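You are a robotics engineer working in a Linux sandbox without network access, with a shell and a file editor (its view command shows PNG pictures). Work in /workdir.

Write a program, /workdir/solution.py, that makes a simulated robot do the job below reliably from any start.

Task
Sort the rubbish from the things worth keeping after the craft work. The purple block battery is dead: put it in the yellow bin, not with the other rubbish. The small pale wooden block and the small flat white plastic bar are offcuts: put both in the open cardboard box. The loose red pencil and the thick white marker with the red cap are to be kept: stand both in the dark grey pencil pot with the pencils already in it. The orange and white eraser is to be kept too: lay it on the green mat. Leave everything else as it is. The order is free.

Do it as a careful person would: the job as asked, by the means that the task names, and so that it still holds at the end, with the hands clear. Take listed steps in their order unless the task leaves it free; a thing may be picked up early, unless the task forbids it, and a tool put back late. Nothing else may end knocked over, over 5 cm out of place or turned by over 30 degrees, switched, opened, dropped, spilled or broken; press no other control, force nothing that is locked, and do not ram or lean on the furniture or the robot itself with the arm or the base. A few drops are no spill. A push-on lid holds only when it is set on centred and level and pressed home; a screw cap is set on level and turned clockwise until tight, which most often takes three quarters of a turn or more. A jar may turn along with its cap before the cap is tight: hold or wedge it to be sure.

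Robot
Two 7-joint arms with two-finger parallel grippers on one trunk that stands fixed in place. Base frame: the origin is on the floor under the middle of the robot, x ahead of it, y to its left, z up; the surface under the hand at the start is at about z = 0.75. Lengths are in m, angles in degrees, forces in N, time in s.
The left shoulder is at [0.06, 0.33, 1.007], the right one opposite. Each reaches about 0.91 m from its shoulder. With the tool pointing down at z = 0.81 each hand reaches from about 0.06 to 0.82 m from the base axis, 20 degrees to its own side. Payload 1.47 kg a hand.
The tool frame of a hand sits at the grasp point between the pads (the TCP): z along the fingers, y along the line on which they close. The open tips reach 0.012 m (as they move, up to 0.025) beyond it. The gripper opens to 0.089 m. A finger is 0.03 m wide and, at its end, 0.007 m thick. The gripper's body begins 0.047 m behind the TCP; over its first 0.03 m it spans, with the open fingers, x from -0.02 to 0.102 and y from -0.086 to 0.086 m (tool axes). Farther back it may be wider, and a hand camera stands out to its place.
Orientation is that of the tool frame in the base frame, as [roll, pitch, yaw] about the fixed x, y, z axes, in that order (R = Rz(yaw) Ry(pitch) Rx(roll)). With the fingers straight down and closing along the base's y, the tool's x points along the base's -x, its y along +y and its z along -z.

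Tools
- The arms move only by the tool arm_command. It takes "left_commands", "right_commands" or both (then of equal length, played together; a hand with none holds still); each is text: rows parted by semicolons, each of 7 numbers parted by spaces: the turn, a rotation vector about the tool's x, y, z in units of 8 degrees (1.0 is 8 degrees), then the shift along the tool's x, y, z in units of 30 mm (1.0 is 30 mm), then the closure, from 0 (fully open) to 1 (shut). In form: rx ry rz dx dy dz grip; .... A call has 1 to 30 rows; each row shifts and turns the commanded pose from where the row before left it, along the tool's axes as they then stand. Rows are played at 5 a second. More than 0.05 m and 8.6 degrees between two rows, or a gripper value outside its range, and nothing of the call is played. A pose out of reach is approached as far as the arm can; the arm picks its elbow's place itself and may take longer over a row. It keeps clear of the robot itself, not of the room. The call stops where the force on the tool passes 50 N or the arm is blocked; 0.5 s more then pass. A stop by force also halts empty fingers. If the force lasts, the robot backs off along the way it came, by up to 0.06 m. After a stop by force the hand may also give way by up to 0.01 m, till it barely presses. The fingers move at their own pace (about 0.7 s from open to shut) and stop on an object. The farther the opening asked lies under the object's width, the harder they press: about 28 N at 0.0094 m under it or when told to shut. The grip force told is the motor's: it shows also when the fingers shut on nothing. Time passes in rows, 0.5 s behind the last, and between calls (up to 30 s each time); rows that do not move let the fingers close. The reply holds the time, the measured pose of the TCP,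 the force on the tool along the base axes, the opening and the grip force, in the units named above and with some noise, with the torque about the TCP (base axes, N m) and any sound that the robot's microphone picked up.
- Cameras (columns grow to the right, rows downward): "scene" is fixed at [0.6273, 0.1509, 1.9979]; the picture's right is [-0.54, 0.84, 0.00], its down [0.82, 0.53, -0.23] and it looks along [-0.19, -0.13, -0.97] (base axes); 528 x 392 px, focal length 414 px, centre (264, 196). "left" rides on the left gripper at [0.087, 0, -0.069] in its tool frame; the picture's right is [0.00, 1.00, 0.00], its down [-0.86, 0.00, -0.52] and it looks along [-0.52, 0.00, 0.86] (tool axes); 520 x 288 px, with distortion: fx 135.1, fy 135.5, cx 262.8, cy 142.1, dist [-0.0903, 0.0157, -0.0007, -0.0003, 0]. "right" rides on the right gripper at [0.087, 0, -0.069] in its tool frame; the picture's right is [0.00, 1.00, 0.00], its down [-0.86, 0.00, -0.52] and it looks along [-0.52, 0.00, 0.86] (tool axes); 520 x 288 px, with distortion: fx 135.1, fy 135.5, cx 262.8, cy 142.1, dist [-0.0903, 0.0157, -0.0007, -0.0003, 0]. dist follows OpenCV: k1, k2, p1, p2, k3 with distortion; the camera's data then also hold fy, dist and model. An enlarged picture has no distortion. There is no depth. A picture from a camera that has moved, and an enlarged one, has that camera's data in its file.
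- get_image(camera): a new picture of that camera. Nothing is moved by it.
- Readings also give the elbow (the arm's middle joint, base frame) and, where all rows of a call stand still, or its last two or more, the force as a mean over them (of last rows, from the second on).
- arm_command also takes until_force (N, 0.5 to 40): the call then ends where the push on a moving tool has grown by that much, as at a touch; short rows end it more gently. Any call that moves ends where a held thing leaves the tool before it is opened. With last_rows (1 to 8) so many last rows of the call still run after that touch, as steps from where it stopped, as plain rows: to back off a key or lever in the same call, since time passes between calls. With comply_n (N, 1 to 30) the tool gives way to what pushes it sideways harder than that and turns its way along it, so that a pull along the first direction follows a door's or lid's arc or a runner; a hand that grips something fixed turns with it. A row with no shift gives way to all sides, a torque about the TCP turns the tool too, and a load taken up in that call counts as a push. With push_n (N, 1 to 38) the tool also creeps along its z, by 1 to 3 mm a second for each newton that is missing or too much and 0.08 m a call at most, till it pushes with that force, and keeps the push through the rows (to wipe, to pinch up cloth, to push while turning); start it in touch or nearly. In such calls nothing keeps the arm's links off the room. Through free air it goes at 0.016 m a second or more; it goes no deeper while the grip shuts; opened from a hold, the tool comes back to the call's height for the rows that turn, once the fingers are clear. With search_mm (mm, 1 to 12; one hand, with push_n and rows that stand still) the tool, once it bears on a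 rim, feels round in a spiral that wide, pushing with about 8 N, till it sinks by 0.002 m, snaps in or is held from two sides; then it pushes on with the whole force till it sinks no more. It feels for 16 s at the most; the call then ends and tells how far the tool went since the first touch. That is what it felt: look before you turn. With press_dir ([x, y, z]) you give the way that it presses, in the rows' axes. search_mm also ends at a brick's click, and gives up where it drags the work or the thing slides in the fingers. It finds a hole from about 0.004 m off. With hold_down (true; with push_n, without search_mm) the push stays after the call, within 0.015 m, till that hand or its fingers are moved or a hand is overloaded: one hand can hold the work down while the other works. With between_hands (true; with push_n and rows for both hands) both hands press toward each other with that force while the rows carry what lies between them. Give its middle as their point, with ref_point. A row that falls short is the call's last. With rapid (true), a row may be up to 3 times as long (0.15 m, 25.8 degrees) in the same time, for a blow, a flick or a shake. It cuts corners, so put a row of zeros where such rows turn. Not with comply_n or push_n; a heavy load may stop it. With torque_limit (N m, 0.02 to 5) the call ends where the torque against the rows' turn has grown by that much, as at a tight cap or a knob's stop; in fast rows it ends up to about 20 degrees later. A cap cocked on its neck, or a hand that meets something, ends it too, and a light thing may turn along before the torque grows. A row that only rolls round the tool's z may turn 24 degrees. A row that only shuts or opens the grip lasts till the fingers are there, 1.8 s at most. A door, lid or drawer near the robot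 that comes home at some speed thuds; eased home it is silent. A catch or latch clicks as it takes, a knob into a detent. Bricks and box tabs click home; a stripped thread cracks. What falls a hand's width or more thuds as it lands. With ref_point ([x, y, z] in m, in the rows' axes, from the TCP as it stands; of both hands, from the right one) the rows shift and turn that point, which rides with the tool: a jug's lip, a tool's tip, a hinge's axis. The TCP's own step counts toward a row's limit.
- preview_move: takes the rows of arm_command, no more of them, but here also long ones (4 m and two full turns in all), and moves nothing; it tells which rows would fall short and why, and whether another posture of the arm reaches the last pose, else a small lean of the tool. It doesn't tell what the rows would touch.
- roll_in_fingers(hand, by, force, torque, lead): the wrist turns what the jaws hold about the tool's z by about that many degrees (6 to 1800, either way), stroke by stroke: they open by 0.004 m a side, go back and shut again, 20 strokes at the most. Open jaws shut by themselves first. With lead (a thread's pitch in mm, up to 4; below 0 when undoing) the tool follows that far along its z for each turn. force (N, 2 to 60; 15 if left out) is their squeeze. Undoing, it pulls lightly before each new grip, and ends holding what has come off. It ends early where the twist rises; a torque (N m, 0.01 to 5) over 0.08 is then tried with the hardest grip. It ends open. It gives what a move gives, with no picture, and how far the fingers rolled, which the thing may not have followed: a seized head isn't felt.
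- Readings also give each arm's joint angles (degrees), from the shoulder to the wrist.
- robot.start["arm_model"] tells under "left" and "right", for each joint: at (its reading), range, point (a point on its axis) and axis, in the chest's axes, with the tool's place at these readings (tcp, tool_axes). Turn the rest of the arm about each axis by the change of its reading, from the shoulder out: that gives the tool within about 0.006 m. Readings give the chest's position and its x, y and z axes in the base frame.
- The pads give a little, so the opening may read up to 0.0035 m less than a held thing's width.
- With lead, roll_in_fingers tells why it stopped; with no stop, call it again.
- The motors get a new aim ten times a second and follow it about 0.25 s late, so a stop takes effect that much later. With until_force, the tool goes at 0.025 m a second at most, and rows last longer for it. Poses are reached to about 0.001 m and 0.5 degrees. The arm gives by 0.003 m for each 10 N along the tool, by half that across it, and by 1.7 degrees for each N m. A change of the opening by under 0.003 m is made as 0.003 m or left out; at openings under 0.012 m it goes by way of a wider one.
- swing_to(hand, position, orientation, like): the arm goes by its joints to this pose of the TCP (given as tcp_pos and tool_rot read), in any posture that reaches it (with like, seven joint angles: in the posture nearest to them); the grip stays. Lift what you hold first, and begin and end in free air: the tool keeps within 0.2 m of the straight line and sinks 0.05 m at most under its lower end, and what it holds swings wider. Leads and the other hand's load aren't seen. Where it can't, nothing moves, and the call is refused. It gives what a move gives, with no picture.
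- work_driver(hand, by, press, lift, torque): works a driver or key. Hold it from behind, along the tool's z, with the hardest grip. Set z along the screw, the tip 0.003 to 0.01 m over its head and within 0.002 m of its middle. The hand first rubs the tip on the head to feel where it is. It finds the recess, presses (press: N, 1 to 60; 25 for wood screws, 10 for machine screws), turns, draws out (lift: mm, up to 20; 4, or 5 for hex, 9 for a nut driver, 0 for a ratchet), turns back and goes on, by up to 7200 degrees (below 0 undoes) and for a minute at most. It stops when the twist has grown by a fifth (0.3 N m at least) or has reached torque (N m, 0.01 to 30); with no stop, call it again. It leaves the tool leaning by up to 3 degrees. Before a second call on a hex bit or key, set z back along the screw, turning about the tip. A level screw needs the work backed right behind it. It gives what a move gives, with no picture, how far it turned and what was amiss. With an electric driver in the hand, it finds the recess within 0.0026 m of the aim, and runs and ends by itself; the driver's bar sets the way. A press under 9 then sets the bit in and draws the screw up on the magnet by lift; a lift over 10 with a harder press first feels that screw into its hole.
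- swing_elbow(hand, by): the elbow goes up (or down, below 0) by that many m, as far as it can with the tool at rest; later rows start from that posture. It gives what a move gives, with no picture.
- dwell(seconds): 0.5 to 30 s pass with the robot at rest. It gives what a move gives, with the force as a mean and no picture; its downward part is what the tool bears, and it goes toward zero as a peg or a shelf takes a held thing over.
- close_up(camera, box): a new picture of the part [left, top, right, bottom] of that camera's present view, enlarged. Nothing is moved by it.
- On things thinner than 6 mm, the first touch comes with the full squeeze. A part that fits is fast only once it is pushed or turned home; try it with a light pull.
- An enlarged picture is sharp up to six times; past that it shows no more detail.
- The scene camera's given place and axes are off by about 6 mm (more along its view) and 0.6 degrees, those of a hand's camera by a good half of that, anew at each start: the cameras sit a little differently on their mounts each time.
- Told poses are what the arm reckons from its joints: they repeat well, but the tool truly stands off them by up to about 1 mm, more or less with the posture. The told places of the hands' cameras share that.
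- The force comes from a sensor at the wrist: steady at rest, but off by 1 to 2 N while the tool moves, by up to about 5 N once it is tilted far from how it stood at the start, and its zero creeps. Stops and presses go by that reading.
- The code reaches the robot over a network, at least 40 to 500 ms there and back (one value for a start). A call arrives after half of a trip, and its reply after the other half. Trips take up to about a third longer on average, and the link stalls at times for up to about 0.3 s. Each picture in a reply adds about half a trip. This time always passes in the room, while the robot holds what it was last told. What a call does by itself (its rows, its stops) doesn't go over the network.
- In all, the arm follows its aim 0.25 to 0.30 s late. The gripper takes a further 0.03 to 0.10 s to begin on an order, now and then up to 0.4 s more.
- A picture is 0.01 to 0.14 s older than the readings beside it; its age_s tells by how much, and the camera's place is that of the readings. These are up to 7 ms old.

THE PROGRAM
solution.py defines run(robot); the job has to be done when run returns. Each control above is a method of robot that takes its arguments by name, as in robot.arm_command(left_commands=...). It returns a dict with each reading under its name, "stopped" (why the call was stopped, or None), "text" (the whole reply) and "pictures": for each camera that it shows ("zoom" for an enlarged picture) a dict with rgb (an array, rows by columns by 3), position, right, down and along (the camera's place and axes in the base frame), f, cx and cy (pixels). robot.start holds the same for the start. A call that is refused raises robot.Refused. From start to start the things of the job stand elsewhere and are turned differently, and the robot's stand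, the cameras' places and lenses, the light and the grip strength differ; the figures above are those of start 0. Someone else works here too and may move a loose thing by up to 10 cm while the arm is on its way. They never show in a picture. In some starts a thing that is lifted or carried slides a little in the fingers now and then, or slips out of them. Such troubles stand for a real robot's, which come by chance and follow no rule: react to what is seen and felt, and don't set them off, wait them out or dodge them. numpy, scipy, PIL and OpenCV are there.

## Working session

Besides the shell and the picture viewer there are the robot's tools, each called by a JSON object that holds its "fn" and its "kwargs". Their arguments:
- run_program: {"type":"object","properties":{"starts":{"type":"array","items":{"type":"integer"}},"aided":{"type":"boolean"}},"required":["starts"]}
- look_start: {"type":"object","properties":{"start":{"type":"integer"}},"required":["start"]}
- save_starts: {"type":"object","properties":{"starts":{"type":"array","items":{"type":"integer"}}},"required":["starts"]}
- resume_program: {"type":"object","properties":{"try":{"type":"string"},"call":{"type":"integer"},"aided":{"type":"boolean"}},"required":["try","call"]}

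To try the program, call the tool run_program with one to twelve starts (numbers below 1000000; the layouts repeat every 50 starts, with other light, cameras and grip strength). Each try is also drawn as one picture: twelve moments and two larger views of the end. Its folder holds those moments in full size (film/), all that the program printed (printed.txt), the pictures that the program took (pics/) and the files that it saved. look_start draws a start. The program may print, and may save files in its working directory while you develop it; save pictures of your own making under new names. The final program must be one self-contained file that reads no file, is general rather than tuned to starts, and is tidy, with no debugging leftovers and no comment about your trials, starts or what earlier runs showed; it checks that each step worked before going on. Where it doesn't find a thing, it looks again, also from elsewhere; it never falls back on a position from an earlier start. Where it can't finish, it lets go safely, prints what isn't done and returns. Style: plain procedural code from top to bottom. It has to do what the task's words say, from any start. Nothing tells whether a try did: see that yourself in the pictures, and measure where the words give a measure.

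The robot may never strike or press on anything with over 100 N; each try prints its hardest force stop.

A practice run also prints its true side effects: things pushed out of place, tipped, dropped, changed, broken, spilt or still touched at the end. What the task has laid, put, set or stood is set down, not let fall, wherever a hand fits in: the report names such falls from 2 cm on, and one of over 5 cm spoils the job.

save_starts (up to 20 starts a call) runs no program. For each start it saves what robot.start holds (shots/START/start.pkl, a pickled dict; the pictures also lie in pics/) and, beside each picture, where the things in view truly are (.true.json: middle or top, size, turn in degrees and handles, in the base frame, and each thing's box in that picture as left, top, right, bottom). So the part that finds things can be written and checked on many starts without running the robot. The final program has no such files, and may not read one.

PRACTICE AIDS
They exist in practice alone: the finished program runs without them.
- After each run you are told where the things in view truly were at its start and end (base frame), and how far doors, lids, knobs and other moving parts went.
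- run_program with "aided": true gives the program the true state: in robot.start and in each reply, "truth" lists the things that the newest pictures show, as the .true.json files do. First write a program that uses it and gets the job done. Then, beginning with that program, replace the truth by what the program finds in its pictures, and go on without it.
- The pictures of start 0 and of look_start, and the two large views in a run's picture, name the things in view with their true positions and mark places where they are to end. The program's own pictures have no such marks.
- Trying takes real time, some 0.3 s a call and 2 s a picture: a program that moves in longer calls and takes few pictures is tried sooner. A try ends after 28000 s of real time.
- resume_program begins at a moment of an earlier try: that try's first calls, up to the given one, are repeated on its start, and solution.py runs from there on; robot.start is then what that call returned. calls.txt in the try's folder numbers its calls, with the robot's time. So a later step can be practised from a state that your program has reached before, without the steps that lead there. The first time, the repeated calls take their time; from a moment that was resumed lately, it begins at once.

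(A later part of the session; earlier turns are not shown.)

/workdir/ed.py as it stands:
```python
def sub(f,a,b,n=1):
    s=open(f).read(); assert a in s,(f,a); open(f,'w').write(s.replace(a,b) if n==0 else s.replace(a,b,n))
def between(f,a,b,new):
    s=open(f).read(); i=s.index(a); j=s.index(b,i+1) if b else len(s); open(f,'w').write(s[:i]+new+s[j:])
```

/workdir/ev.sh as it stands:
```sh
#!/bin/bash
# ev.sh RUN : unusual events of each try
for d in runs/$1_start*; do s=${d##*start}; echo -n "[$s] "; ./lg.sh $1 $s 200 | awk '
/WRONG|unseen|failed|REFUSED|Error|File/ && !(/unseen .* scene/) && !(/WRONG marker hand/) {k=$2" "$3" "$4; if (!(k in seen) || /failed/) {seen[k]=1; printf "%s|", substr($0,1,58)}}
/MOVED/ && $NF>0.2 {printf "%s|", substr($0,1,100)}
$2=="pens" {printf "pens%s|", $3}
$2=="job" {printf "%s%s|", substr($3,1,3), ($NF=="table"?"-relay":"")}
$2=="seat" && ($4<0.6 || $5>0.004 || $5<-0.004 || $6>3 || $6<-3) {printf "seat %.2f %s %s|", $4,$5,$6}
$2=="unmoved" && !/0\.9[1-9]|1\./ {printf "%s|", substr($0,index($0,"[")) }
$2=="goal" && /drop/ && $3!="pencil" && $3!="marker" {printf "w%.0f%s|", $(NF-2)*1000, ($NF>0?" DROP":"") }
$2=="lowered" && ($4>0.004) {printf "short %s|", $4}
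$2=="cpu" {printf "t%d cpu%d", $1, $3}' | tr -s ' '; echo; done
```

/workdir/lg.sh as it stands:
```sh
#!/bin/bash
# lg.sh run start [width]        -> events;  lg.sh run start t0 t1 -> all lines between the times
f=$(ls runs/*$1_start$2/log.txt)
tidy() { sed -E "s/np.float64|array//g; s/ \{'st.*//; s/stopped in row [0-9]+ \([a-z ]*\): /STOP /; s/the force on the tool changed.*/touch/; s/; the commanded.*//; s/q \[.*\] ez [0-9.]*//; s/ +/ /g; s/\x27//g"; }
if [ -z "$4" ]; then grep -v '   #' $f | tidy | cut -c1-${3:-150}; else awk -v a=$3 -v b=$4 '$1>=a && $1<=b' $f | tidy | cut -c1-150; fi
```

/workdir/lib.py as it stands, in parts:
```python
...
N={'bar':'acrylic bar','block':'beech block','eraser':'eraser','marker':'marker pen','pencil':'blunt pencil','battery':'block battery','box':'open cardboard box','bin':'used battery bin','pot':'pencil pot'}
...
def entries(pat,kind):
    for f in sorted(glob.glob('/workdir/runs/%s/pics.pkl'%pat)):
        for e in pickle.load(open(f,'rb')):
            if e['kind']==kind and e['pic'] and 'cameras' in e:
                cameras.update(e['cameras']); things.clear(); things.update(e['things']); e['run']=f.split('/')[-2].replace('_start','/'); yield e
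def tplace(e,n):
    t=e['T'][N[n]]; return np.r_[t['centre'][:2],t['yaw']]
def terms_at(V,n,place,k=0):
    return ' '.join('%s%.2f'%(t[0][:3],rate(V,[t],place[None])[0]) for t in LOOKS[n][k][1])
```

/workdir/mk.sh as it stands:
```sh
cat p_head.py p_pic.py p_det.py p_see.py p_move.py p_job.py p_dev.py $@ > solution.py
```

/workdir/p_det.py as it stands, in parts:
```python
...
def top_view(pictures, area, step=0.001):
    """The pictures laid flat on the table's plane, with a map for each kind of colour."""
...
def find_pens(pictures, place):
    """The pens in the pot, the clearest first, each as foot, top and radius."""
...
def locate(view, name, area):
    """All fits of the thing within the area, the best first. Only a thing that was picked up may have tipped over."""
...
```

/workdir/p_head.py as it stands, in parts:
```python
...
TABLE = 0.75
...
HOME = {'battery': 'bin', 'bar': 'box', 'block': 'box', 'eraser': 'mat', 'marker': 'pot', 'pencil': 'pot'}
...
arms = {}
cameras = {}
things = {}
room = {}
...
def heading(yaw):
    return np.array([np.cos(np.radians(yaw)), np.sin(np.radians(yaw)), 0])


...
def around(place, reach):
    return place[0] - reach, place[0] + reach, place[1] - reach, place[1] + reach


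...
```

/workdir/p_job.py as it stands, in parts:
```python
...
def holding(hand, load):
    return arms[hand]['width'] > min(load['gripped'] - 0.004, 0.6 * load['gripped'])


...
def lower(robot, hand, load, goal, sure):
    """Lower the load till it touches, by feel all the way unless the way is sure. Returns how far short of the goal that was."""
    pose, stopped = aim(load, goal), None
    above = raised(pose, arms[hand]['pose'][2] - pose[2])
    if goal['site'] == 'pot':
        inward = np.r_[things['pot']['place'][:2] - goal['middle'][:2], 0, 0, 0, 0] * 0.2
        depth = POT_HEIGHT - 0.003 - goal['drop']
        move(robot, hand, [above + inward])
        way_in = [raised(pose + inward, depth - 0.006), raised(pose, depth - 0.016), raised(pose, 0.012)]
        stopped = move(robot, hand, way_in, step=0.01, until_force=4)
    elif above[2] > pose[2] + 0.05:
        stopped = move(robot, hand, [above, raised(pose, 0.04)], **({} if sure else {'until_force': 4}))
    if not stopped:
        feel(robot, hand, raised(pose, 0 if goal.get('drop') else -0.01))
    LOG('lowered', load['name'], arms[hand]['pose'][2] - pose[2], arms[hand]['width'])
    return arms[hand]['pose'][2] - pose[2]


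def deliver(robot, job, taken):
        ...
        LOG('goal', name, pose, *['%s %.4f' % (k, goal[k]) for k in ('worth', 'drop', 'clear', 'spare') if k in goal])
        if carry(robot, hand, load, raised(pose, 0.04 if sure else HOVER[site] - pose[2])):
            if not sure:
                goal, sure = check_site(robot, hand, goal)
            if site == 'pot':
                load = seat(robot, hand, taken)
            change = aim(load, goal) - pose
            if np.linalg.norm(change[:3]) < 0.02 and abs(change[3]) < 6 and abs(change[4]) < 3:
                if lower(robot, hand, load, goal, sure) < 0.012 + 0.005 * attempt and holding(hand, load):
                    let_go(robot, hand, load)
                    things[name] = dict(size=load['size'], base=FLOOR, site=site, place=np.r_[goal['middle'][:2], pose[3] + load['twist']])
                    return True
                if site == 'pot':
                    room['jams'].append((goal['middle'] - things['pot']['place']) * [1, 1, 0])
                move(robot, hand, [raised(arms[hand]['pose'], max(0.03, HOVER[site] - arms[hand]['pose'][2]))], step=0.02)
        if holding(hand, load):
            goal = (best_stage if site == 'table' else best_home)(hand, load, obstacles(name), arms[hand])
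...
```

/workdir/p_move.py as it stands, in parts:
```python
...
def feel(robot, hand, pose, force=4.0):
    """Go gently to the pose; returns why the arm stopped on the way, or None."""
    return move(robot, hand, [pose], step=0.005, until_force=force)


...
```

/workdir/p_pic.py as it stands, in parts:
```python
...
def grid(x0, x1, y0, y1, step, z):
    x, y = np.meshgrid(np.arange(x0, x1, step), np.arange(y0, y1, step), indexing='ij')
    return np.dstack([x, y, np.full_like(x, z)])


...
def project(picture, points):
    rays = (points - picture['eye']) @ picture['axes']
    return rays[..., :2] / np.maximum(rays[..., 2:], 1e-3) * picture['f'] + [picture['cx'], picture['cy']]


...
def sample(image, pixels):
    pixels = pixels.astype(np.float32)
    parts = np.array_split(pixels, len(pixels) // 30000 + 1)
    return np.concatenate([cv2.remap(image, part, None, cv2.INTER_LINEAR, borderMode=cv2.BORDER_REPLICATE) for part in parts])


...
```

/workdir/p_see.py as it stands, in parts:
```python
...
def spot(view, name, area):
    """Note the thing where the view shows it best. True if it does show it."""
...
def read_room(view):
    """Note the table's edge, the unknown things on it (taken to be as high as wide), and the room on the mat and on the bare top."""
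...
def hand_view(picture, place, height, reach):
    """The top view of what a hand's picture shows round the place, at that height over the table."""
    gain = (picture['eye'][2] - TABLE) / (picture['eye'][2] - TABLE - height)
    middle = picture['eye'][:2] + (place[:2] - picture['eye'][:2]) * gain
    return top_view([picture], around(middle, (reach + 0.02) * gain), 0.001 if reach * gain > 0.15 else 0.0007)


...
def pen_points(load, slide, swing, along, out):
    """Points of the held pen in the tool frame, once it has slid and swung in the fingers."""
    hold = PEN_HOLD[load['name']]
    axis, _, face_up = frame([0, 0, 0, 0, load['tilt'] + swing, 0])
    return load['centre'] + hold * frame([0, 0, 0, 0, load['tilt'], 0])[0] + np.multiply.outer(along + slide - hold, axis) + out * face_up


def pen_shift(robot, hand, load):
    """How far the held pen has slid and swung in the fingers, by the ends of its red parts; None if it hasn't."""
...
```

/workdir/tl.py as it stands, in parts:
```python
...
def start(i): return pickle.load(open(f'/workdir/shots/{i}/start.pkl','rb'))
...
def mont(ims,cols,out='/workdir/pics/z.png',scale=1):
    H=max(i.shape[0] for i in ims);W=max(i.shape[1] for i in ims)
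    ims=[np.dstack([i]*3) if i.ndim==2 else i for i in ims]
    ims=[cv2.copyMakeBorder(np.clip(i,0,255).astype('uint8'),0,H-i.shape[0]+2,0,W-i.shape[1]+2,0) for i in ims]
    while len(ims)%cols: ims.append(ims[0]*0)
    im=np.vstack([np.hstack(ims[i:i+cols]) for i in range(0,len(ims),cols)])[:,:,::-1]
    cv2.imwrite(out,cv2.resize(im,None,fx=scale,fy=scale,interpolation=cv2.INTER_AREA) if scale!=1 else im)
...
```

```bash
cd /workdir && cat > t_s.py <<'E'
from lib import *
import lib
rows={'marker':[],'pencil':[]}
for e in entries(sys.argv[1],'seat'):
    n=e['name'];hand=e['pic'][0]['camera'];arms[hand]=dict(pose=e['pose'],axes=e['axes'])
    lib.shoot=lambda *a:e['pic']; lib.SAVE=lambda *a,**k:0; out=[]; lib.LOG=lambda *a:out.extend(a[2:])
    pen_shift(None,hand,e['load']); t=e['T'][N[n]]; c=np.array(t['centre']); h=heading(e['pose'][3])
    if c[2]<0.9: continue
    L=e['load']['size'][0]/2
    W=lambda s,w,a: e['pose'][:3]+e['axes']@pen_points(e['load'],s,w,a,0)
    # true swing from the true centre, the pinch being fixed
    err=[np.r_[(W(s,w,0)-c)@h,(W(s,w,0)-c)[2]]*1e3 for s,w in ((0,0),out[4:6])]
    rows[n].append('%s r%.2f s%.0f w%.1f prior %.1f %.1f new %.1f %.1f tilt %s'%(e['run'],out[0],out[4]*1e3,out[5],*err[0],*err[1],t['tilt']))
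for n in rows: print(n); print('\n'.join(rows[n]))
E
python t_s.py '0[12][0-9]*' | tail -75 | cut -c2-
```

```text
arker
14/6 r0.84 s3 w0.5 prior -0.1 -1.0 new 0.4 2.0 tilt 89
14/8 r0.87 s3 w1.0 prior 0.5 -3.5 new 1.4 -0.5 tilt 90
15/11 r0.80 s2 w1.5 prior -0.1 -2.6 new 1.4 -1.1 tilt 90
15/11 r0.85 s1 w0.5 prior 0.8 -0.5 new 1.3 0.0 tilt 89
15/12 r0.85 s1 w4.0 prior 0.6 -4.3 new 4.6 -3.7 tilt 91
15/13 r0.89 s2 w1.5 prior -0.6 -2.3 new 0.9 -0.8 tilt 90
15/5 r0.90 s3 w1.0 prior -1.3 -2.0 new -0.4 0.5 tilt 90
16/16 r0.89 s4 w0.0 prior 1.2 -1.1 new 1.2 2.9 tilt 90
16/18 r0.79 s2 w1.0 prior 0.0 -2.9 new 1.0 -0.9 tilt 90
16/22 r0.86 s2 w1.0 prior -0.4 -1.8 new 0.5 -0.3 tilt 90
17/17 r0.80 s2 w3.5 prior -1.9 -1.7 new 1.6 -0.1 tilt 89
17/22 r0.81 s2 w0.5 prior 1.1 -1.3 new 1.6 0.7 tilt 90
17/24 r0.79 s0 w1.5 prior 0.9 -2.3 new 2.4 -2.2 tilt 89
18/12 r0.83 s2 w2.5 prior 1.6 -3.1 new 4.1 -1.6 tilt 90
18/19 r0.84 s4 w1.0 prior 0.6 -3.6 new 1.6 -0.1 tilt 90
18/20 r0.83 s3 w2.0 prior -1.6 -2.9 new 0.3 -0.3 tilt 90
18/23 r0.84 s3 w4.5 prior -3.2 -2.8 new 1.2 -0.1 tilt 93
18/25 r0.77 s3 w0.5 prior -4.2 -0.8 new -3.7 2.2 tilt 88
18/26 r0.83 s3 w1.5 prior -0.4 -3.8 new 1.0 -1.3 tilt 90
19/0 r0.81 s3 w0.5 prior -0.1 -1.7 new 0.4 1.3 tilt 90
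19/1 r0.81 s4 w0.5 prior 0.8 -3.0 new 1.3 0.5 tilt 90
19/2 r0.86 s3 w1.0 prior -0.5 -1.9 new 0.5 0.6 tilt 90
19/3 r0.84 s3 w2.0 prior -1.1 -4.6 new 0.9 -2.1 tilt 90
19/4 r0.81 s4 w1.5 prior 0.9 -4.0 new 2.3 -0.5 tilt 90
19/7 r0.88 s3 w0.5 prior -0.2 -2.6 new 0.3 0.4 tilt 90
20/10 r0.76 s3 w1.0 prior -0.2 -3.8 new 0.7 -0.8 tilt 90
20/14 r0.84 s3 w0.5 prior 0.4 -2.7 new 0.9 0.3 tilt 90
20/15 r0.86 s4 w3.0 prior -4.0 -2.7 new -1.2 1.4 tilt 92
20/21 r0.74 s0 w5.0 prior -3.6 -1.4 new 1.5 -1.2 tilt 94
20/21 r0.75 s1 w5.5 prior -4.6 -1.5 new 0.9 -0.2 tilt 94
20/27 r0.73 s0 w2.0 prior -0.3 -1.8 new 1.7 -1.8 tilt 90
20/9 r0.80 s4 w1.0 prior 0.2 -3.2 new 1.2 0.3 tilt 90
encil
14/8 r0.89 s0 w2.0 prior -0.6 -2.1 new 1.1 -2.0 tilt 90
14/8 r0.87 s0 w6.0 prior -4.7 0.3 new 0.3 0.6 tilt 95
14/8 r0.87 s0 w-0.5 prior 0.9 -0.3 new 0.5 -0.3 tilt 89
14/8 r0.87 s0 w-1.0 prior 3.5 -10.0 new 2.7 -10.0 tilt 86
14/8 r0.84 s0 w1.0 prior 3.1 -12.8 new 4.0 -12.8 tilt 86
15/11 r0.96 s0 w3.5 prior -1.7 -2.1 new 1.3 -2.0 tilt 90
15/13 r0.65 s0 w3.0 prior 0.0 -0.3 new 2.5 -0.3 tilt 90
15/13 r0.85 s0 w15.0 prior -9.5 -5.1 new 2.9 -3.5 tilt 101
15/13 r0.87 s0 w-1.5 prior 1.8 -0.1 new 0.5 -0.0 tilt 88
15/5 r0.88 s0 w1.5 prior -0.2 -0.8 new 1.1 -0.7 tilt 90
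16/16 r0.77 s0 w2.0 prior -0.4 -0.2 new 1.3 -0.2 tilt 90
16/18 r0.83 s0 w0.5 prior 0.0 -1.0 new 0.4 -1.0 tilt 90
16/22 r0.85 s0 w0.5 prior 0.6 -1.0 new 1.0 -1.0 tilt 90
17/17 r0.77 s0 w-11.0 prior -1.6 -0.8 new -10.8 0.1 tilt 90
17/22 r0.97 s0 w2.0 prior 0.6 0.2 new 2.3 0.2 tilt 90
18/12 r0.97 s0 w-9.0 prior -0.6 -2.2 new -8.2 -1.6 tilt 90
18/19 r0.72 s0 w16.5 prior 0.5 -1.5 new 14.2 0.5 tilt 90
18/19 r0.53 s0 w1.0 prior -0.4 -1.1 new 0.4 -1.4 tilt 74
18/19 r0.64 s0 w16.0 prior -0.1 -1.3 new 13.2 0.6 tilt 90
18/19 r0.70 s0 w1.0 prior -0.8 -1.7 new -0.0 -1.9 tilt 74
18/19 r0.50 s0 w16.5 prior 0.0 -1.5 new 13.7 0.5 tilt 90
18/20 r0.86 s0 w1.0 prior -1.4 -0.7 new -0.6 -0.7 tilt 90
18/23 r0.63 s0 w4.0 prior -1.4 -2.2 new 1.9 -2.1 tilt 91
18/25 r0.79 s0 w-7.0 prior 0.7 -0.9 new -5.1 -0.5 tilt 90
18/25 r0.85 s0 w0.0 prior 2.0 -0.3 new 2.0 -0.3 tilt 85
18/25 r0.75 s0 w-8.5 prior 1.8 0.1 new -5.3 0.6 tilt 91
18/26 r0.87 s0 w0.5 prior -0.3 -0.9 new 0.1 -0.9 tilt 90
19/0 r0.79 s0 w-4.0 prior 0.5 -1.7 new -2.8 -1.6 tilt 90
19/1 r0.84 s0 w2.5 prior -1.7 -1.0 new 0.4 -1.0 tilt 91
19/2 r0.76 s0 w3.0 prior -0.4 -1.5 new 2.1 -1.5 tilt 90
19/3 r0.56 s0 w13.0 prior -1.3 -2.9 new 9.5 -1.7 tilt 90
19/4 r0.87 s0 w2.0 prior -0.8 -1.4 new 0.9 -1.3 tilt 90
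19/7 r0.95 s0 w1.5 prior 0.5 -1.1 new 1.7 -1.1 tilt 90
20/10 r0.86 s0 w0.5 prior -0.4 -0.9 new 0.0 -0.9 tilt 90
20/14 r0.85 s0 w0.5 prior 0.5 -1.9 new 0.9 -1.9 tilt 90
20/15 r0.81 s0 w1.5 prior 0.1 -1.5 new 1.4 -1.5 tilt 91
20/21 r0.78 s0 w3.0 prior 0.2 -1.3 new 2.7 -1.2 tilt 90
20/27 r0.85 s0 w2.0 prior -0.3 -0.2 new 1.4 -0.1 tilt 90
20/9 r0.74 s0 w2.5 prior 0.1 -2.0 new 2.2 -1.9 tilt 90
```

```bash
cd /workdir && cat > t_s2.py <<'E'
from lib import *
import lib
ims=[];seen=set()
for e in entries('0[12][0-9]*','seat'):
    if e['name']!='pencil' or e['run'] not in sys.argv[1:] or e['run'] in seen: continue
    seen.add(e['run'])
    hand=e['pic'][0]['camera'];arms[hand]=dict(pose=e['pose'],axes=e['axes']); p=e['pic'][0]
    lib.shoot=lambda *a:e['pic']; lib.SAVE=lambda *a,**k:0; out=[]; lib.LOG=lambda *a:out.extend(a[2:])
    r=pen_shift(None,hand,e['load']); print(e['run'],r,np.round(out,2))
    im=p['rgb'].copy()
    for w,col in ((0,(0,255,0)),(out[5],(0,0,255))):
        u,v=project(p,e['pose'][:3]+e['axes']@pen_points(e['load'],0,w,-0.069,0.0035)).astype(int); cv2.line(im,(u+12,v),(u+30,v),col,1)
    u=int(p['rgb'].shape[1]/2); ims.append(im[:,u-45:u+45])
mont(ims,8,scale=2)
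E
python t_s2.py 017/17 018/12 018/25 018/19 019/3 019/0 015/13 020/9
```

```text
015/13 None [0.65 0.   0.   0.65 0.   3.  ]
017/17 None [  0.77   0.     0.     0.7    0.   -11.  ]
018/12 None [ 0.97  0.    0.    0.8   0.   -9.  ]
018/19 [ 0.  16.5] [ 0.72  0.   16.5   0.    0.   16.5 ]
018/25 [ 0. -7.] [ 0.79  0.   -7.    0.45  0.   -7.  ]
019/0 None [ 0.79  0.    0.    0.79  0.   -4.  ]
019/3 None [ 0.56  0.    0.    0.31  0.   13.  ]
020/9 None [0.74 0.   0.   0.74 0.   2.5 ]
```

View /workdir/pics/z.png

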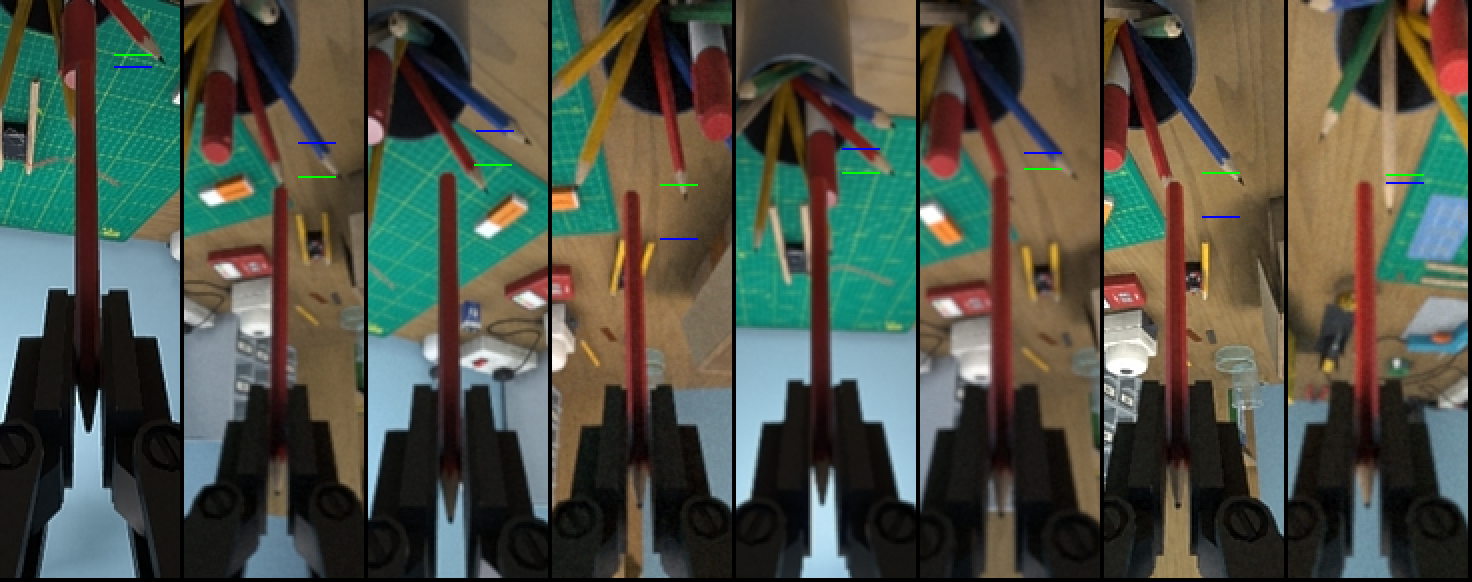

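```bash
cd /workdir && python - <<'E'
from ed import *
sub('p_job.py',"    if not stopped:\n        feel(","    if not stopped and holding(hand, load):\n        feel(")
sub('p_job.py',"< 0.012 + 0.005 * attempt and holding(hand, load):","< 0.012 + 0.005 * attempt:")
sub('ev.sh','''$2=="cpu"''','''$2=="carry" && 0 {}
$2=="cpu"''')
E
sh mk.sh; for s in 9 10 14; do grep -E 'truth (acrylic|beech)' runs/020_start$s/log.txt | awk '{printf "%s ", $(NF-2)}'; done
```

```text
0 1 0 0 1 1 1 0 0 0 0 0 6 2 
```

{"fn": "run_program", "kwargs": {"starts": [28,29,30,31,32,33,34,35,36,37,38,39], "aided": true}}

```text
start 28: the simulator could not run this start; take another

start 29: the simulator could not run this start; take another

start 30: the simulator could not run this start; take another

start 31: the program did not end by itself; ended at 67 s after 46 calls; force stops 0; side effects: none; picture: runs/021_start31/film.png
truly, at the start (base frame, m): block battery middle [0.542, -0.202, 0.774], turned -120.0 degrees; used battery bin middle [0.446, -0.391, 0.812], turned -5.0 degrees; beech block middle [0.531, -0.137, 0.754], turned 117.0 degrees; open cardboard box middle [0.45, 0.423, 0.82], turned 168.0 degrees; acrylic bar middle [0.7, 0.25, 0.755], turned -90.0 degrees; eraser middle [0.384, -0.064, 0.756], turned 60.0 degrees; craft mat middle [0.866, 0.05, 0.751], turned -90.0 degrees; blunt pencil middle [0.348, 0.12, 0.753], turned 116.0 degrees; pencil pot middle [0.58, 0.1, 0.797], turned -90.0 degrees; marker pen middle [0.524, -0.065, 0.759], turned 175.0 degrees; pencil middle [0.568, 0.117, 0.831], turned 153.0 degrees; pencil middle [0.576, 0.082, 0.828], turned -76.0 degrees; pencil middle [0.567, 0.097, 0.82], turned -132.0 degrees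; pencil middle [0.585, 0.115, 0.825], turned 107.0 degrees; pencil middle [0.595, 0.088, 0.83], turned -13.0 degrees; pencil middle [0.6, 0.102, 0.83], turned 38.0 degrees
truly, at the end (base frame, m): block battery middle [0.542, -0.202, 0.774], turned -120.0 degrees; used battery bin middle [0.446, -0.391, 0.812], turned -5.0 degrees; beech block middle [0.531, -0.137, 0.754], turned 117.0 degrees; open cardboard box middle [0.45, 0.423, 0.82], turned 168.0 degrees; acrylic bar middle [0.7, 0.25, 0.755], turned -90.0 degrees; eraser middle [0.384, -0.064, 0.756], turned 60.0 degrees; craft mat middle [0.866, 0.05, 0.751], turned -90.0 degrees; blunt pencil middle [0.348, 0.12, 0.753], turned 116.0 degrees; pencil pot middle [0.58, 0.1, 0.797], turned -90.0 degrees; marker pen middle [0.524, -0.065, 0.759], turned 175.0 degrees
truly, parts that move: shavings drawer slides from 0 (shut) to 48 (open) mm: -0 at the start, -0 to -0 on the way, -0 at the end

start 32: the simulator could not run this start; take another

start 33: the program ran to its end; ended at 940 s after 315 calls; force stops 0; side effects: none; picture: runs/021_start33/film.png
truly, at the start (base frame, m): block battery middle [0.268, -0.22, 0.774], turned -102.0 degrees; used battery bin middle [0.416, -0.457, 0.812], turned 2.0 degrees; beech block middle [0.284, 0.079, 0.754], turned 15.0 degrees; open cardboard box middle [0.375, 0.359, 0.82], turned -94.0 degrees; acrylic bar middle [0.65, 0.25, 0.755], turned -90.0 degrees; eraser middle [0.293, -0.112, 0.756], turned -74.0 degrees; craft mat middle [0.816, 0.05, 0.751], turned -90.0 degrees; blunt pencil middle [0.405, 0.125, 0.753], turned 54.0 degrees; pencil pot middle [0.53, 0.1, 0.797], turned -90.0 degrees; marker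 pen middle [0.516, -0.148, 0.759], turned -108.0 degrees; pencil middle [0.518, 0.117, 0.831], turned 153.0 degrees; pencil middle [0.526, 0.082, 0.828], turned -76.0 degrees; pencil middle [0.517, 0.097, 0.82], turned -132.0 degrees; pencil middle [0.545, 0.088, 0.83], turned -13.0 degrees; pencil middle [0.535, 0.115, 0.825], turned 107.0 degrees; pencil middle [0.55, 0.102, 0.83], turned 38.0 degrees
truly, at the end (base frame, m): block battery middle [0.435, -0.456, 0.778], turned -88.0 degrees; used battery bin middle [0.416, -0.457, 0.812], turned 2.0 degrees; beech block middle [0.418, 0.349, 0.76], turned 146.0 degrees; open cardboard box middle [0.375, 0.359, 0.82], turned -94.0 degrees; acrylic bar middle [0.341, 0.364, 0.758], turned -4.0 degrees; eraser middle [0.65, 0.288, 0.759], turned -45.0 degrees; craft mat middle [0.816, 0.05, 0.751], turned -90.0 degrees; blunt pencil middle [0.537, 0.076, 0.823], turned 64.0 degrees; pencil pot middle [0.53, 0.1, 0.797], turned -90.0 degrees; marker pen middle [0.548, 0.114, 0.822], turned 85.0 degrees
truly, parts that move: shavings drawer slides from 0 (shut) to 48 (open) mm: -0 at the start, -0 to -0 on the way, -0 at the end; glue gun trigger slides from 0 (shut) to 10 (open) mm: -0 at the start, -0 to -0 on the way, -0 at the end

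start 34: the program did not end by itself; ended at 108 s after 60 calls; force stops 0; side effects: none; picture: runs/021_start34/film.png
truly, at the start (base frame, m): block battery middle [0.222, 0.079, 0.774], turned -109.0 degrees; used battery bin middle [0.33, -0.387, 0.812], turned 75.0 degrees; beech block middle [0.413, 0.225, 0.754], turned -21.0 degrees; open cardboard box middle [0.334, 0.48, 0.82], turned 108.0 degrees; acrylic bar middle [0.6, 0.3, 0.755], turned -90.0 degrees; eraser middle [0.311, -0.041, 0.756], turned -52.0 degrees; craft mat middle [0.766, 0.1, 0.751], turned -90.0 degrees; blunt pencil middle [0.269, 0.175, 0.753], turned -70.0 degrees; pencil pot middle [0.48, 0.15, 0.797], turned -90.0 degrees; marker pen middle [0.372, 0.076, 0.759], turned -79.0 degrees; pencil middle [0.468, 0.167, 0.831], turned 153.0 degrees; pencil middle [0.485, 0.165, 0.825], turned 107.0 degrees; pencil middle [0.467, 0.147, 0.82], turned -132.0 degrees; pencil middle [0.5, 0.152, 0.83], turned 38.0 degrees; pencil middle [0.476, 0.132, 0.828], turned -76.0 degrees; pencil middle [0.495, 0.138, 0.83], turned -13.0 degrees
truly, at the end (base frame, m): block battery middle [0.222, 0.079, 0.774], turned -109.0 degrees; used battery bin middle [0.33, -0.387, 0.812], turned 75.0 degrees; beech block middle [0.413, 0.225, 0.754], turned -21.0 degrees; open cardboard box middle [0.334, 0.48, 0.82], turned 108.0 degrees; acrylic bar middle [0.6, 0.3, 0.755], turned -90.0 degrees; eraser middle [0.311, -0.041, 0.756], turned -52.0 degrees; craft mat middle [0.766, 0.1, 0.751], turned -90.0 degrees; blunt pencil middle [0.269, 0.175, 0.753], turned -70.0 degrees; pencil pot middle [0.48, 0.15, 0.797], turned -90.0 degrees; marker pen middle [0.372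, 0.076, 0.759], turned -79.0 degrees; pencil middle [0.476, 0.132, 0.828], turned -76.0 degrees; pencil middle [0.495, 0.138, 0.83], turned -13.0 degrees; pencil middle [0.5, 0.152, 0.83], turned 38.0 degrees; pencil middle [0.468, 0.167, 0.831], turned 153.0 degrees; pencil middle [0.467, 0.147, 0.82], turned -132.0 degrees; pencil middle [0.485, 0.165, 0.825], turned 107.0 degrees
truly, parts that move: shavings drawer slides from 0 (shut) to 48 (open) mm: -0 at the start, -0 to -0 on the way, -0 at the end

start 35: the simulator could not run this start; take another

start 36: the program did not end by itself; ended at 185 s after 88 calls; force stops 0; side effects: none; picture: runs/021_start36/film.png
truly, at the start (base frame, m): block battery middle [0.376, -0.022, 0.774], turned -57.0 degrees; used battery bin middle [0.404, -0.451, 0.812], turned 4.0 degrees; beech block middle [0.466, -0.072, 0.754], turned 16.0 degrees; open cardboard box middle [0.383, 0.389, 0.82], turned -31.0 degrees; acrylic bar middle [0.65, 0.25, 0.755], turned -90.0 degrees; eraser middle [0.275, -0.277, 0.756], turned 69.0 degrees; craft mat middle [0.816, 0.05, 0.751], turned -90.0 degrees; blunt pencil middle [0.317, 0.064, 0.753], turned 149.0 degrees; pencil pot middle [0.53, 0.1, 0.797], turned -90.0 degrees; marker pen middle [0.5, -0.134, 0.759], turned -21.0 degrees; pencil middle [0.518, 0.117, 0.831], turned 153.0 degrees; pencil middle [0.526, 0.082, 0.828], turned -76.0 degrees; pencil middle [0.517, 0.097, 0.82], turned -132.0 degrees; pencil middle [0.545, 0.088, 0.83], turned -13.0 degrees; pencil middle [0.535, 0.115, 0.825], turned 107.0 degrees; pencil middle [0.55, 0.102, 0.83], turned 38.0 degrees
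truly, at the end (base frame, m): block battery middle [0.423, -0.452, 0.778], turned -88.0 degrees; used battery bin middle [0.404, -0.451, 0.812], turned 4.0 degrees; beech block middle [0.466, -0.072, 0.754], turned 16.0 degrees; open cardboard box middle [0.383, 0.389, 0.82], turned -31.0 degrees; acrylic bar middle [0.65, 0.25, 0.755], turned -90.0 degrees; eraser middle [0.275, -0.277, 0.756], turned 69.0 degrees; craft mat middle [0.816, 0.05, 0.751], turned -90.0 degrees; blunt pencil middle [0.317, 0.064, 0.753], turned 149.0 degrees; pencil pot middle [0.53, 0.1, 0.797], turned -90.0 degrees; marker pen middle [0.5, -0.134, 0.759], turned -21.0 degrees
truly, parts that move: shavings drawer slides from 0 (shut) to 48 (open) mm: -0 at the start, -0 to -0 on the way, -0 at the end; glue gun trigger slides from 0 (shut) to 10 (open) mm: -0 at the start, -0 to -0 on the way, -0 at the end

start 37: the program did not end by itself; ended at 215 s after 88 calls; force stops 0; side effects: none; picture: runs/021_start37/film.png
truly, at the start (base frame, m): block battery middle [0.504, 0.001, 0.774], turned 1.0 degrees; used battery bin middle [0.377, -0.351, 0.812], turned 152.0 degrees; beech block middle [0.424, 0.051, 0.754], turned -48.0 degrees; open cardboard box middle [0.354, 0.382, 0.82], turned -90.0 degrees; acrylic bar middle [0.65, 0.25, 0.755], turned -90.0 degrees; eraser middle [0.365, -0.156, 0.756], turned 169.0 degrees; craft mat middle [0.816, 0.05, 0.751], turned -90.0 degrees; blunt pencil middle [0.409, -0.013, 0.753], turned -1.0 degrees; pencil pot middle [0.53, 0.1, 0.797], turned -90.0 degrees; marker pen middle [0.553, -0.057, 0.759], turned 93.0 degrees; pencil middle [0.518, 0.117, 0.831], turned 153.0 degrees; pencil middle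 [0.526, 0.082, 0.828], turned -76.0 degrees; pencil middle [0.517, 0.097, 0.82], turned -132.0 degrees; pencil middle [0.535, 0.115, 0.825], turned 107.0 degrees; pencil middle [0.545, 0.088, 0.83], turned -13.0 degrees; pencil middle [0.55, 0.102, 0.83], turned 38.0 degrees
truly, at the end (base frame, m): block battery middle [0.398, -0.36, 0.778], turned -29.0 degrees; used battery bin middle [0.377, -0.351, 0.813], turned 152.0 degrees; beech block middle [0.424, 0.051, 0.754], turned -48.0 degrees; open cardboard box middle [0.354, 0.382, 0.82], turned -90.0 degrees; acrylic bar middle [0.65, 0.25, 0.755], turned -90.0 degrees; eraser middle [0.365, -0.156, 0.756], turned 169.0 degrees; craft mat middle [0.816, 0.05, 0.751], turned -90.0 degrees; blunt pencil middle [0.409, -0.013, 0.753], turned -1.0 degrees; pencil pot middle [0.53, 0.1, 0.797], turned -90.0 degrees; marker pen middle [0.553, -0.057, 0.759], turned 93.0 degrees
truly, parts that move: shavings drawer slides from 0 (shut) to 48 (open) mm: -0 at the start, -0 to -0 on the way, -0 at the end; glue gun trigger slides from 0 (shut) to 10 (open) mm: -0 at the start, -0 to -0 on the way, -0 at the end

start 38: the simulator could not run this start; take another

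start 39: the program ran to its end; ended at 755 s after 295 calls; force stops 0; side effects: none; picture: runs/021_start39/film.png
truly, at the start (base frame, m): block battery middle [0.482, -0.06, 0.774], turned 155.0 degrees; used battery bin middle [0.372, -0.29, 0.812], turned 54.0 degrees; beech block middle [0.368, -0.084, 0.754], turned 110.0 degrees; open cardboard box middle [0.401, 0.596, 0.82], turned -172.0 degrees; acrylic bar middle [0.65, 0.3, 0.755], turned -90.0 degrees; eraser middle [0.423, 0.08, 0.756], turned 166.0 degrees; craft mat middle [0.816, 0.1, 0.751], turned -90.0 degrees; blunt pencil middle [0.284, 0.02, 0.753], turned 97.0 degrees; pencil pot middle [0.53, 0.15, 0.797], turned -90.0 degrees; marker pen middle [0.483, 0.005, 0.759], turned -166.0 degrees; pencil middle [0.518, 0.167, 0.831], turned 153.0 degrees; pencil middle [0.517, 0.147, 0.82], turned -132.0 degrees; pencil middle [0.526, 0.132, 0.828], turned -76.0 degrees; pencil middle [0.535, 0.165, 0.825], turned 107.0 degrees; pencil middle [0.545, 0.138, 0.83], turned -13.0 degrees; pencil middle [0.55, 0.152, 0.83], turned 38.0 degrees
truly, at the end (base frame, m): block battery middle [0.384, -0.275, 0.778], turned 145.0 degrees; used battery bin middle [0.372, -0.29, 0.813], turned 54.0 degrees; beech block middle [0.407, 0.565, 0.76], turned -81.0 degrees; open cardboard box middle [0.401, 0.596, 0.82], turned -172.0 degrees; acrylic bar middle [0.395, 0.631, 0.758], turned -81.0 degrees; eraser middle [0.651, 0.329, 0.759], turned -180.0 degrees; craft mat middle [0.816, 0.1, 0.751], turned -90.0 degrees; blunt pencil middle [0.523, 0.177, 0.823], turned -169.0 degrees; pencil pot middle [0.53, 0.15, 0.797], turned -90.0 degrees; marker pen middle [0.548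, 0.165, 0.822], turned 109.0 degrees
truly, parts that move: shavings drawer slides from 0 (shut) to 48 (open) mm: -0 at the start, -0 to -0 on the way, -0 at the end; tester button slides from 0 (shut) to 2 (open) mm: -0 at the start, -0 to -0 on the way, -0 at the end; glue gun trigger slides from 0 (shut) to 10 (open) mm: -0 at the start, -0 to -0 on the way, -0 at the end
```

```bash
cd /workdir && ./ev.sh 021
```

```text
[28] pens6|bat|w30|bar|w26|blo|w27|era|
[29] pens6|bat| 166.9 WRONG battery hand 0.58 [ 0.3 2.1 -12.1]|bat|bat|w30|bar|w25|blo|w28|
[30] pens6|bat|w29| 162.9 unseen battery hand|bar|w27|blo|w25|short 0.0045|era|
[31] 
[32] pens6|bat|w29|bar|w22| 235.3 deliver failed bar 0.0|bar|[0. 0.89]|w22|blo|w28|
[33] pens6|bat| 150.0 WRONG battery hand 0.76 [-4.3 10.2 70.8]|bat|bat|w21|bar|w27|blo|w19|era|mar-relay|mar|pens7|pen-relay|pen|pens7|t920 cpu270
[34] pens6|
[35] pens6|bat|w30|bar|w26| 340.7 unseen block hand|blo|w15|
[36] pens6|bat|w30|
[37] pens6|bat|w30|
[38] pens6|bat|w29|bar|w27| 303.3 WRONG bar hand 1.00 [-1.6 -3.7 -0.3]|blo|w25|era|mar-relay|
[39] pens6|bat| 128.0 WRONG battery hand 0.58 [-1.4 6.7 75.1]|bat|bat|bat|bat|bar|w25|blo|w23|era|mar|pens7|pen|pens7|bat|w30|t752 cpu320
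```

```bash
cd /workdir && free -m; cat /sys/fs/cgroup/memory.max /sys/fs/cgroup/memory.peak /sys/fs/cgroup/memory.events 2>/dev/null; df -h . /tmp | cat; for s in 28 31 34 36; do echo "-- $s"; ls runs/021_start$s | tr '\n' ' '; tail -3 runs/021_start$s/printed.txt 2>/dev/null; tail -2 runs/021_start$s/log.txt | cut -c1-100; done; du -sh runs
```

```text
               total        used        free      shared  buff/cache   available
Mem:            3984         344        3479          13         391        3640
Swap:              0           0           0
Filesystem      Size  Used Avail Use% Mounted on
/dev/vda        252G  6.4G   75G   8% /
/dev/vda        252G  6.4G   75G   8% /
-- 28
log.txt pics printed.txt solution.py  505.9    # spot pot scene 0.51 [0.578 0.1   0.111]
 505.9    # err pot scene 0.51 [-2.3 -0.2  0. ]
-- 31
calls.txt film film.png log.txt pics printed.txt solution.py   58.9    #38 r [ 0.0811 -0.7404  1.05  ] w 0.0888 F [0.1, 0.3, -0.1] q [-84 -13  -3 117  -1  76   0
  58.9 cal [137, 134, 220, 125, 143, 149, 201, 113] 0.0001
-- 34
calls.txt film film.png log.txt pics printed.txt solution.py  107.3    #59 l [0.4549 0.06   0.9862] w 0.0888 F [0.1, 0.1, 0.2] q [ 38  -3   2 119 -16  59  78] ez
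 107.3 pens 6 [4, 4, 4, 4, 4, 4] [ 0.4 -0.9]
-- 36
calls.txt film film.png log.txt pics printed.txt solution.py  180.0    #80 r [ 0.0796 -0.7399  1.0498] w 0.0357 F [-0.6, 0.6, 0.2] q [-84 -13  -3 117   0  76   0
 181.5    #81 r [ 0.08   -0.7398  1.0498] w 0.0357 F [-0.5, 0.6, 0.2] q [-84 -13  -3 117  -1  76   0
4.8G	runs
```

```bash
cd /workdir && (dmesg 2>/dev/null | grep -i -E 'out of memory|oom-kill' | tail -4 | cut -c1-200); cat > t_m.py <<'E'
from lib import *
import tracemalloc, resource, lib
def peak(tag,f):
    tracemalloc.start(); t=time.process_time(); r=f(); c,p=tracemalloc.get_traced_memory(); tracemalloc.stop(); print(tag,'kept %d peak %d MB  %.1f s'%(c/1e6,p/1e6,time.process_time()-t)); return r
print('base',resource.getrusage(0).ru_maxrss/1e3)
E=list(entries('020_start9','survey'))[0]; room['edge']=0.3
V=peak('top',lambda:top_view(E['pic'],(0.1,0.9,-0.85,0.9)))
for n,a in (('box',(0.25,0.57,0.15,0.7)),('bin',None),('pot',(0.35,0.72,-0.1,0.3)),*[(n,(0.18,0.78,-0.6,0.55)) for n in HOME]): peak(n,lambda:spot(V,n,a))
peak('room',lambda:read_room(V))
P=list(entries('020_start9','pot'))[0]
peak('pens',lambda:find_pens(P['pic'],things['pot']['place']))
print({k:(str(v.dtype)) for k,v in V.items() if hasattr(v,'dtype') and v.dtype!=np.float32})
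E
python t_m.py
```

```text
base 95.18
top kept 152 peak 339 MB  1.9 s
box kept 0 peak 41 MB  3.8 s
bin kept 0 peak 16 MB  1.3 s
pot kept 0 peak 8 MB  0.1 s
battery kept 0 peak 76 MB  1.1 s
bar kept 0 peak 56 MB  0.5 s
block kept 0 peak 40 MB  0.5 s
eraser kept 0 peak 77 MB  1.5 s
marker kept 0 peak 77 MB  1.3 s
pencil kept 0 peak 63 MB  1.0 s
room kept 0 peak 151 MB  0.3 s
pens kept 0 peak 82 MB  2.9 s
{'seen': 'bool', 'eye': 'float64', 'axes': 'float64', 'f': 'float64', 'cx': 'float64', 'cy': 'float64'}
```

```bash
cd /workdir && ./lg.sh 021 39 100 190 | grep -E 'battery' | cut -c1-110; ./lg.sh 021 33 100 190 | grep -E 'battery' | cut -c1-110;  ./lg.sh 021 29 100 220 | grep -E 'battery' | cut -c1-110; cat > t_w.py <<'E'
from lib import *
ims=[]
for run in ('021_start39','021_start33'):
  for e in list(entries(run,'look')):
    if e['name']=='battery' and e['t']<170 and len(ims)<(4 if '39' in run else 8):
        cameras.update(e['cameras']); p=tplace(e,'battery'); V=hand_view(e['pic'][0],p,0.049,0.058); room['origins']={}
        f=locate(V,'battery',around(p,0.03))[0]
        print(e['run'],e['t'],'%.2f'%f['rating'],f['place']-p,'|',terms_at(V,'battery',f['place']),'| true',terms_at(V,'battery',p))
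        pts=grid(*around(p,0.035),0.00025,TABLE+0.048); q=project(V,pts)
        ims+=[sample(e['pic'][0]['rgb'],project(e['pic'][0],pts)),np.dstack([sample(V[k],q) for k in ('metal','slate','purple')])*255]
mont(ims,4)
E
python t_w.py
```

```text
 102.2 job battery right [ 0.482 -0.0592 0.8054 -117.5688 0. 0. ] (1, 0, 0) 0.048 bin
 128.0 # spot battery hand 0.58 [ 0.481 -0.053 50.101]
 128.0 WRONG battery hand 0.58 [-1.4 6.7 75.1]
 128.0 job battery right [ 0.4806 -0.0533 0.8056 -129.8986 0. 0. ] (0, 0, 0) 0.04 bin
 145.1 # spot battery hand 0.93 [ 0.482 -0.061 156.54 ]
 145.1 # err battery hand 0.93 [ 0.3 -0.6 1.5]
 145.1 job battery right [ 0.4823 -0.0606 0.8054 -113.4604 0. 0. ] (1, 0, 0) 0.048 bin
 158.6 # spot battery hand 0.56 [ 0.481 -0.053 49.218]
 158.6 WRONG battery hand 0.56 [-1.3 6.7 74.2]
 158.6 job battery right [ 0.4807 -0.0533 0.8056 -130.7815 0. 0. ] (0, 0, 0) 0.04 bin
 178.0 # spot battery hand 0.93 [ 0.482 -0.06 156.677]
 178.0 # err battery hand 0.93 [ 0.5 -0.4 1.7]
 178.0 job battery right [ 0.4825 -0.0604 0.8054 -113.3229 0. 0. ] (1, 0, 0) 0.048 bin
 183.6 # spot battery hand 0.58 [ 0.48 -0.053 51.529]
 183.6 WRONG battery hand 0.58 [-1.7 6.6 76.5]
 106.4 job battery right [ 0.253 -0.2149 0.8084 -193.7683 -15. 0. ] (1, -15, 0) 0.048 bin
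 150.0 # spot battery hand 0.76 [ 0.264 -0.21 148.797]
 150.0 WRONG battery hand 0.76 [-4.3 10.2 70.8]
 150.0 job battery right [ 0.2555 -0.2234 0.8084 -121.2032 -15. 0. ] (1, -15, 0) 0.048 bin
 175.7 # spot battery hand 0.69 [ 0.268 -0.22 80.307]
 175.7 # err battery hand 0.69 [ 0. -0.3 2.3]
 175.7 job battery right [ 0.2524 -0.2176 0.8084 -189.6932 -15. 0. ] (1, -15, 0) 0.048 bin
 107.2 job battery right [ 0.4644 -0.014 0.8054 -101.7173 0. 0. ] (1, 0, 0) 0.048 bin
 166.9 # spot battery hand 0.58 [ 0.464 -0.013 155.887]
 166.9 WRONG battery hand 0.58 [ 0.3 2.1 -12.1]
 166.9 job battery right [ 0.4643 -0.0129 0.8054 -114.1134 0. 0. ] (1, 0, 0) 0.048 bin
 204.8 # spot battery hand 0.53 [ 0.465 -0.013 174.57 ]
 204.8 # err battery hand 0.53 [0.5 1.7 6.6]
 204.8 job battery right [ 0.4645 -0.0133 0.8056 -185.4298 0. 0. ] (0, 0, 0) 0.04 bin
021/39 128.0 0.58 [ 0.001 -0.     6.327] | sla0.94 met0.95 met0.65 str1.00 str1.00 lac1.00 lac1.00 gro1.00 pur1.00 | true sla0.98 met0.87 met0.45 str1.00 str1.00 lac1.00 lac1.00 gro1.00 pur1.00
021/39 145.1 0.94 [ 0.    -0.001  0.521] | sla0.99 met0.96 met0.99 str1.00 str1.00 lac1.00 lac1.00 gro1.00 pur1.00 | true sla0.96 met0.92 met0.97 str1.00 str1.00 lac1.00 lac1.00 gro1.00 pur1.00
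021/33 150.0 0.26 [  0.007   0.007 282.254] | sla0.57 met1.00 met0.72 str1.00 str0.94 lac1.00 lac1.00 gro0.67 pur1.00 | true sla0.66 met0.98 met1.00 str0.40 str1.00 lac1.00 lac1.00 gro0.64 pur1.00
```

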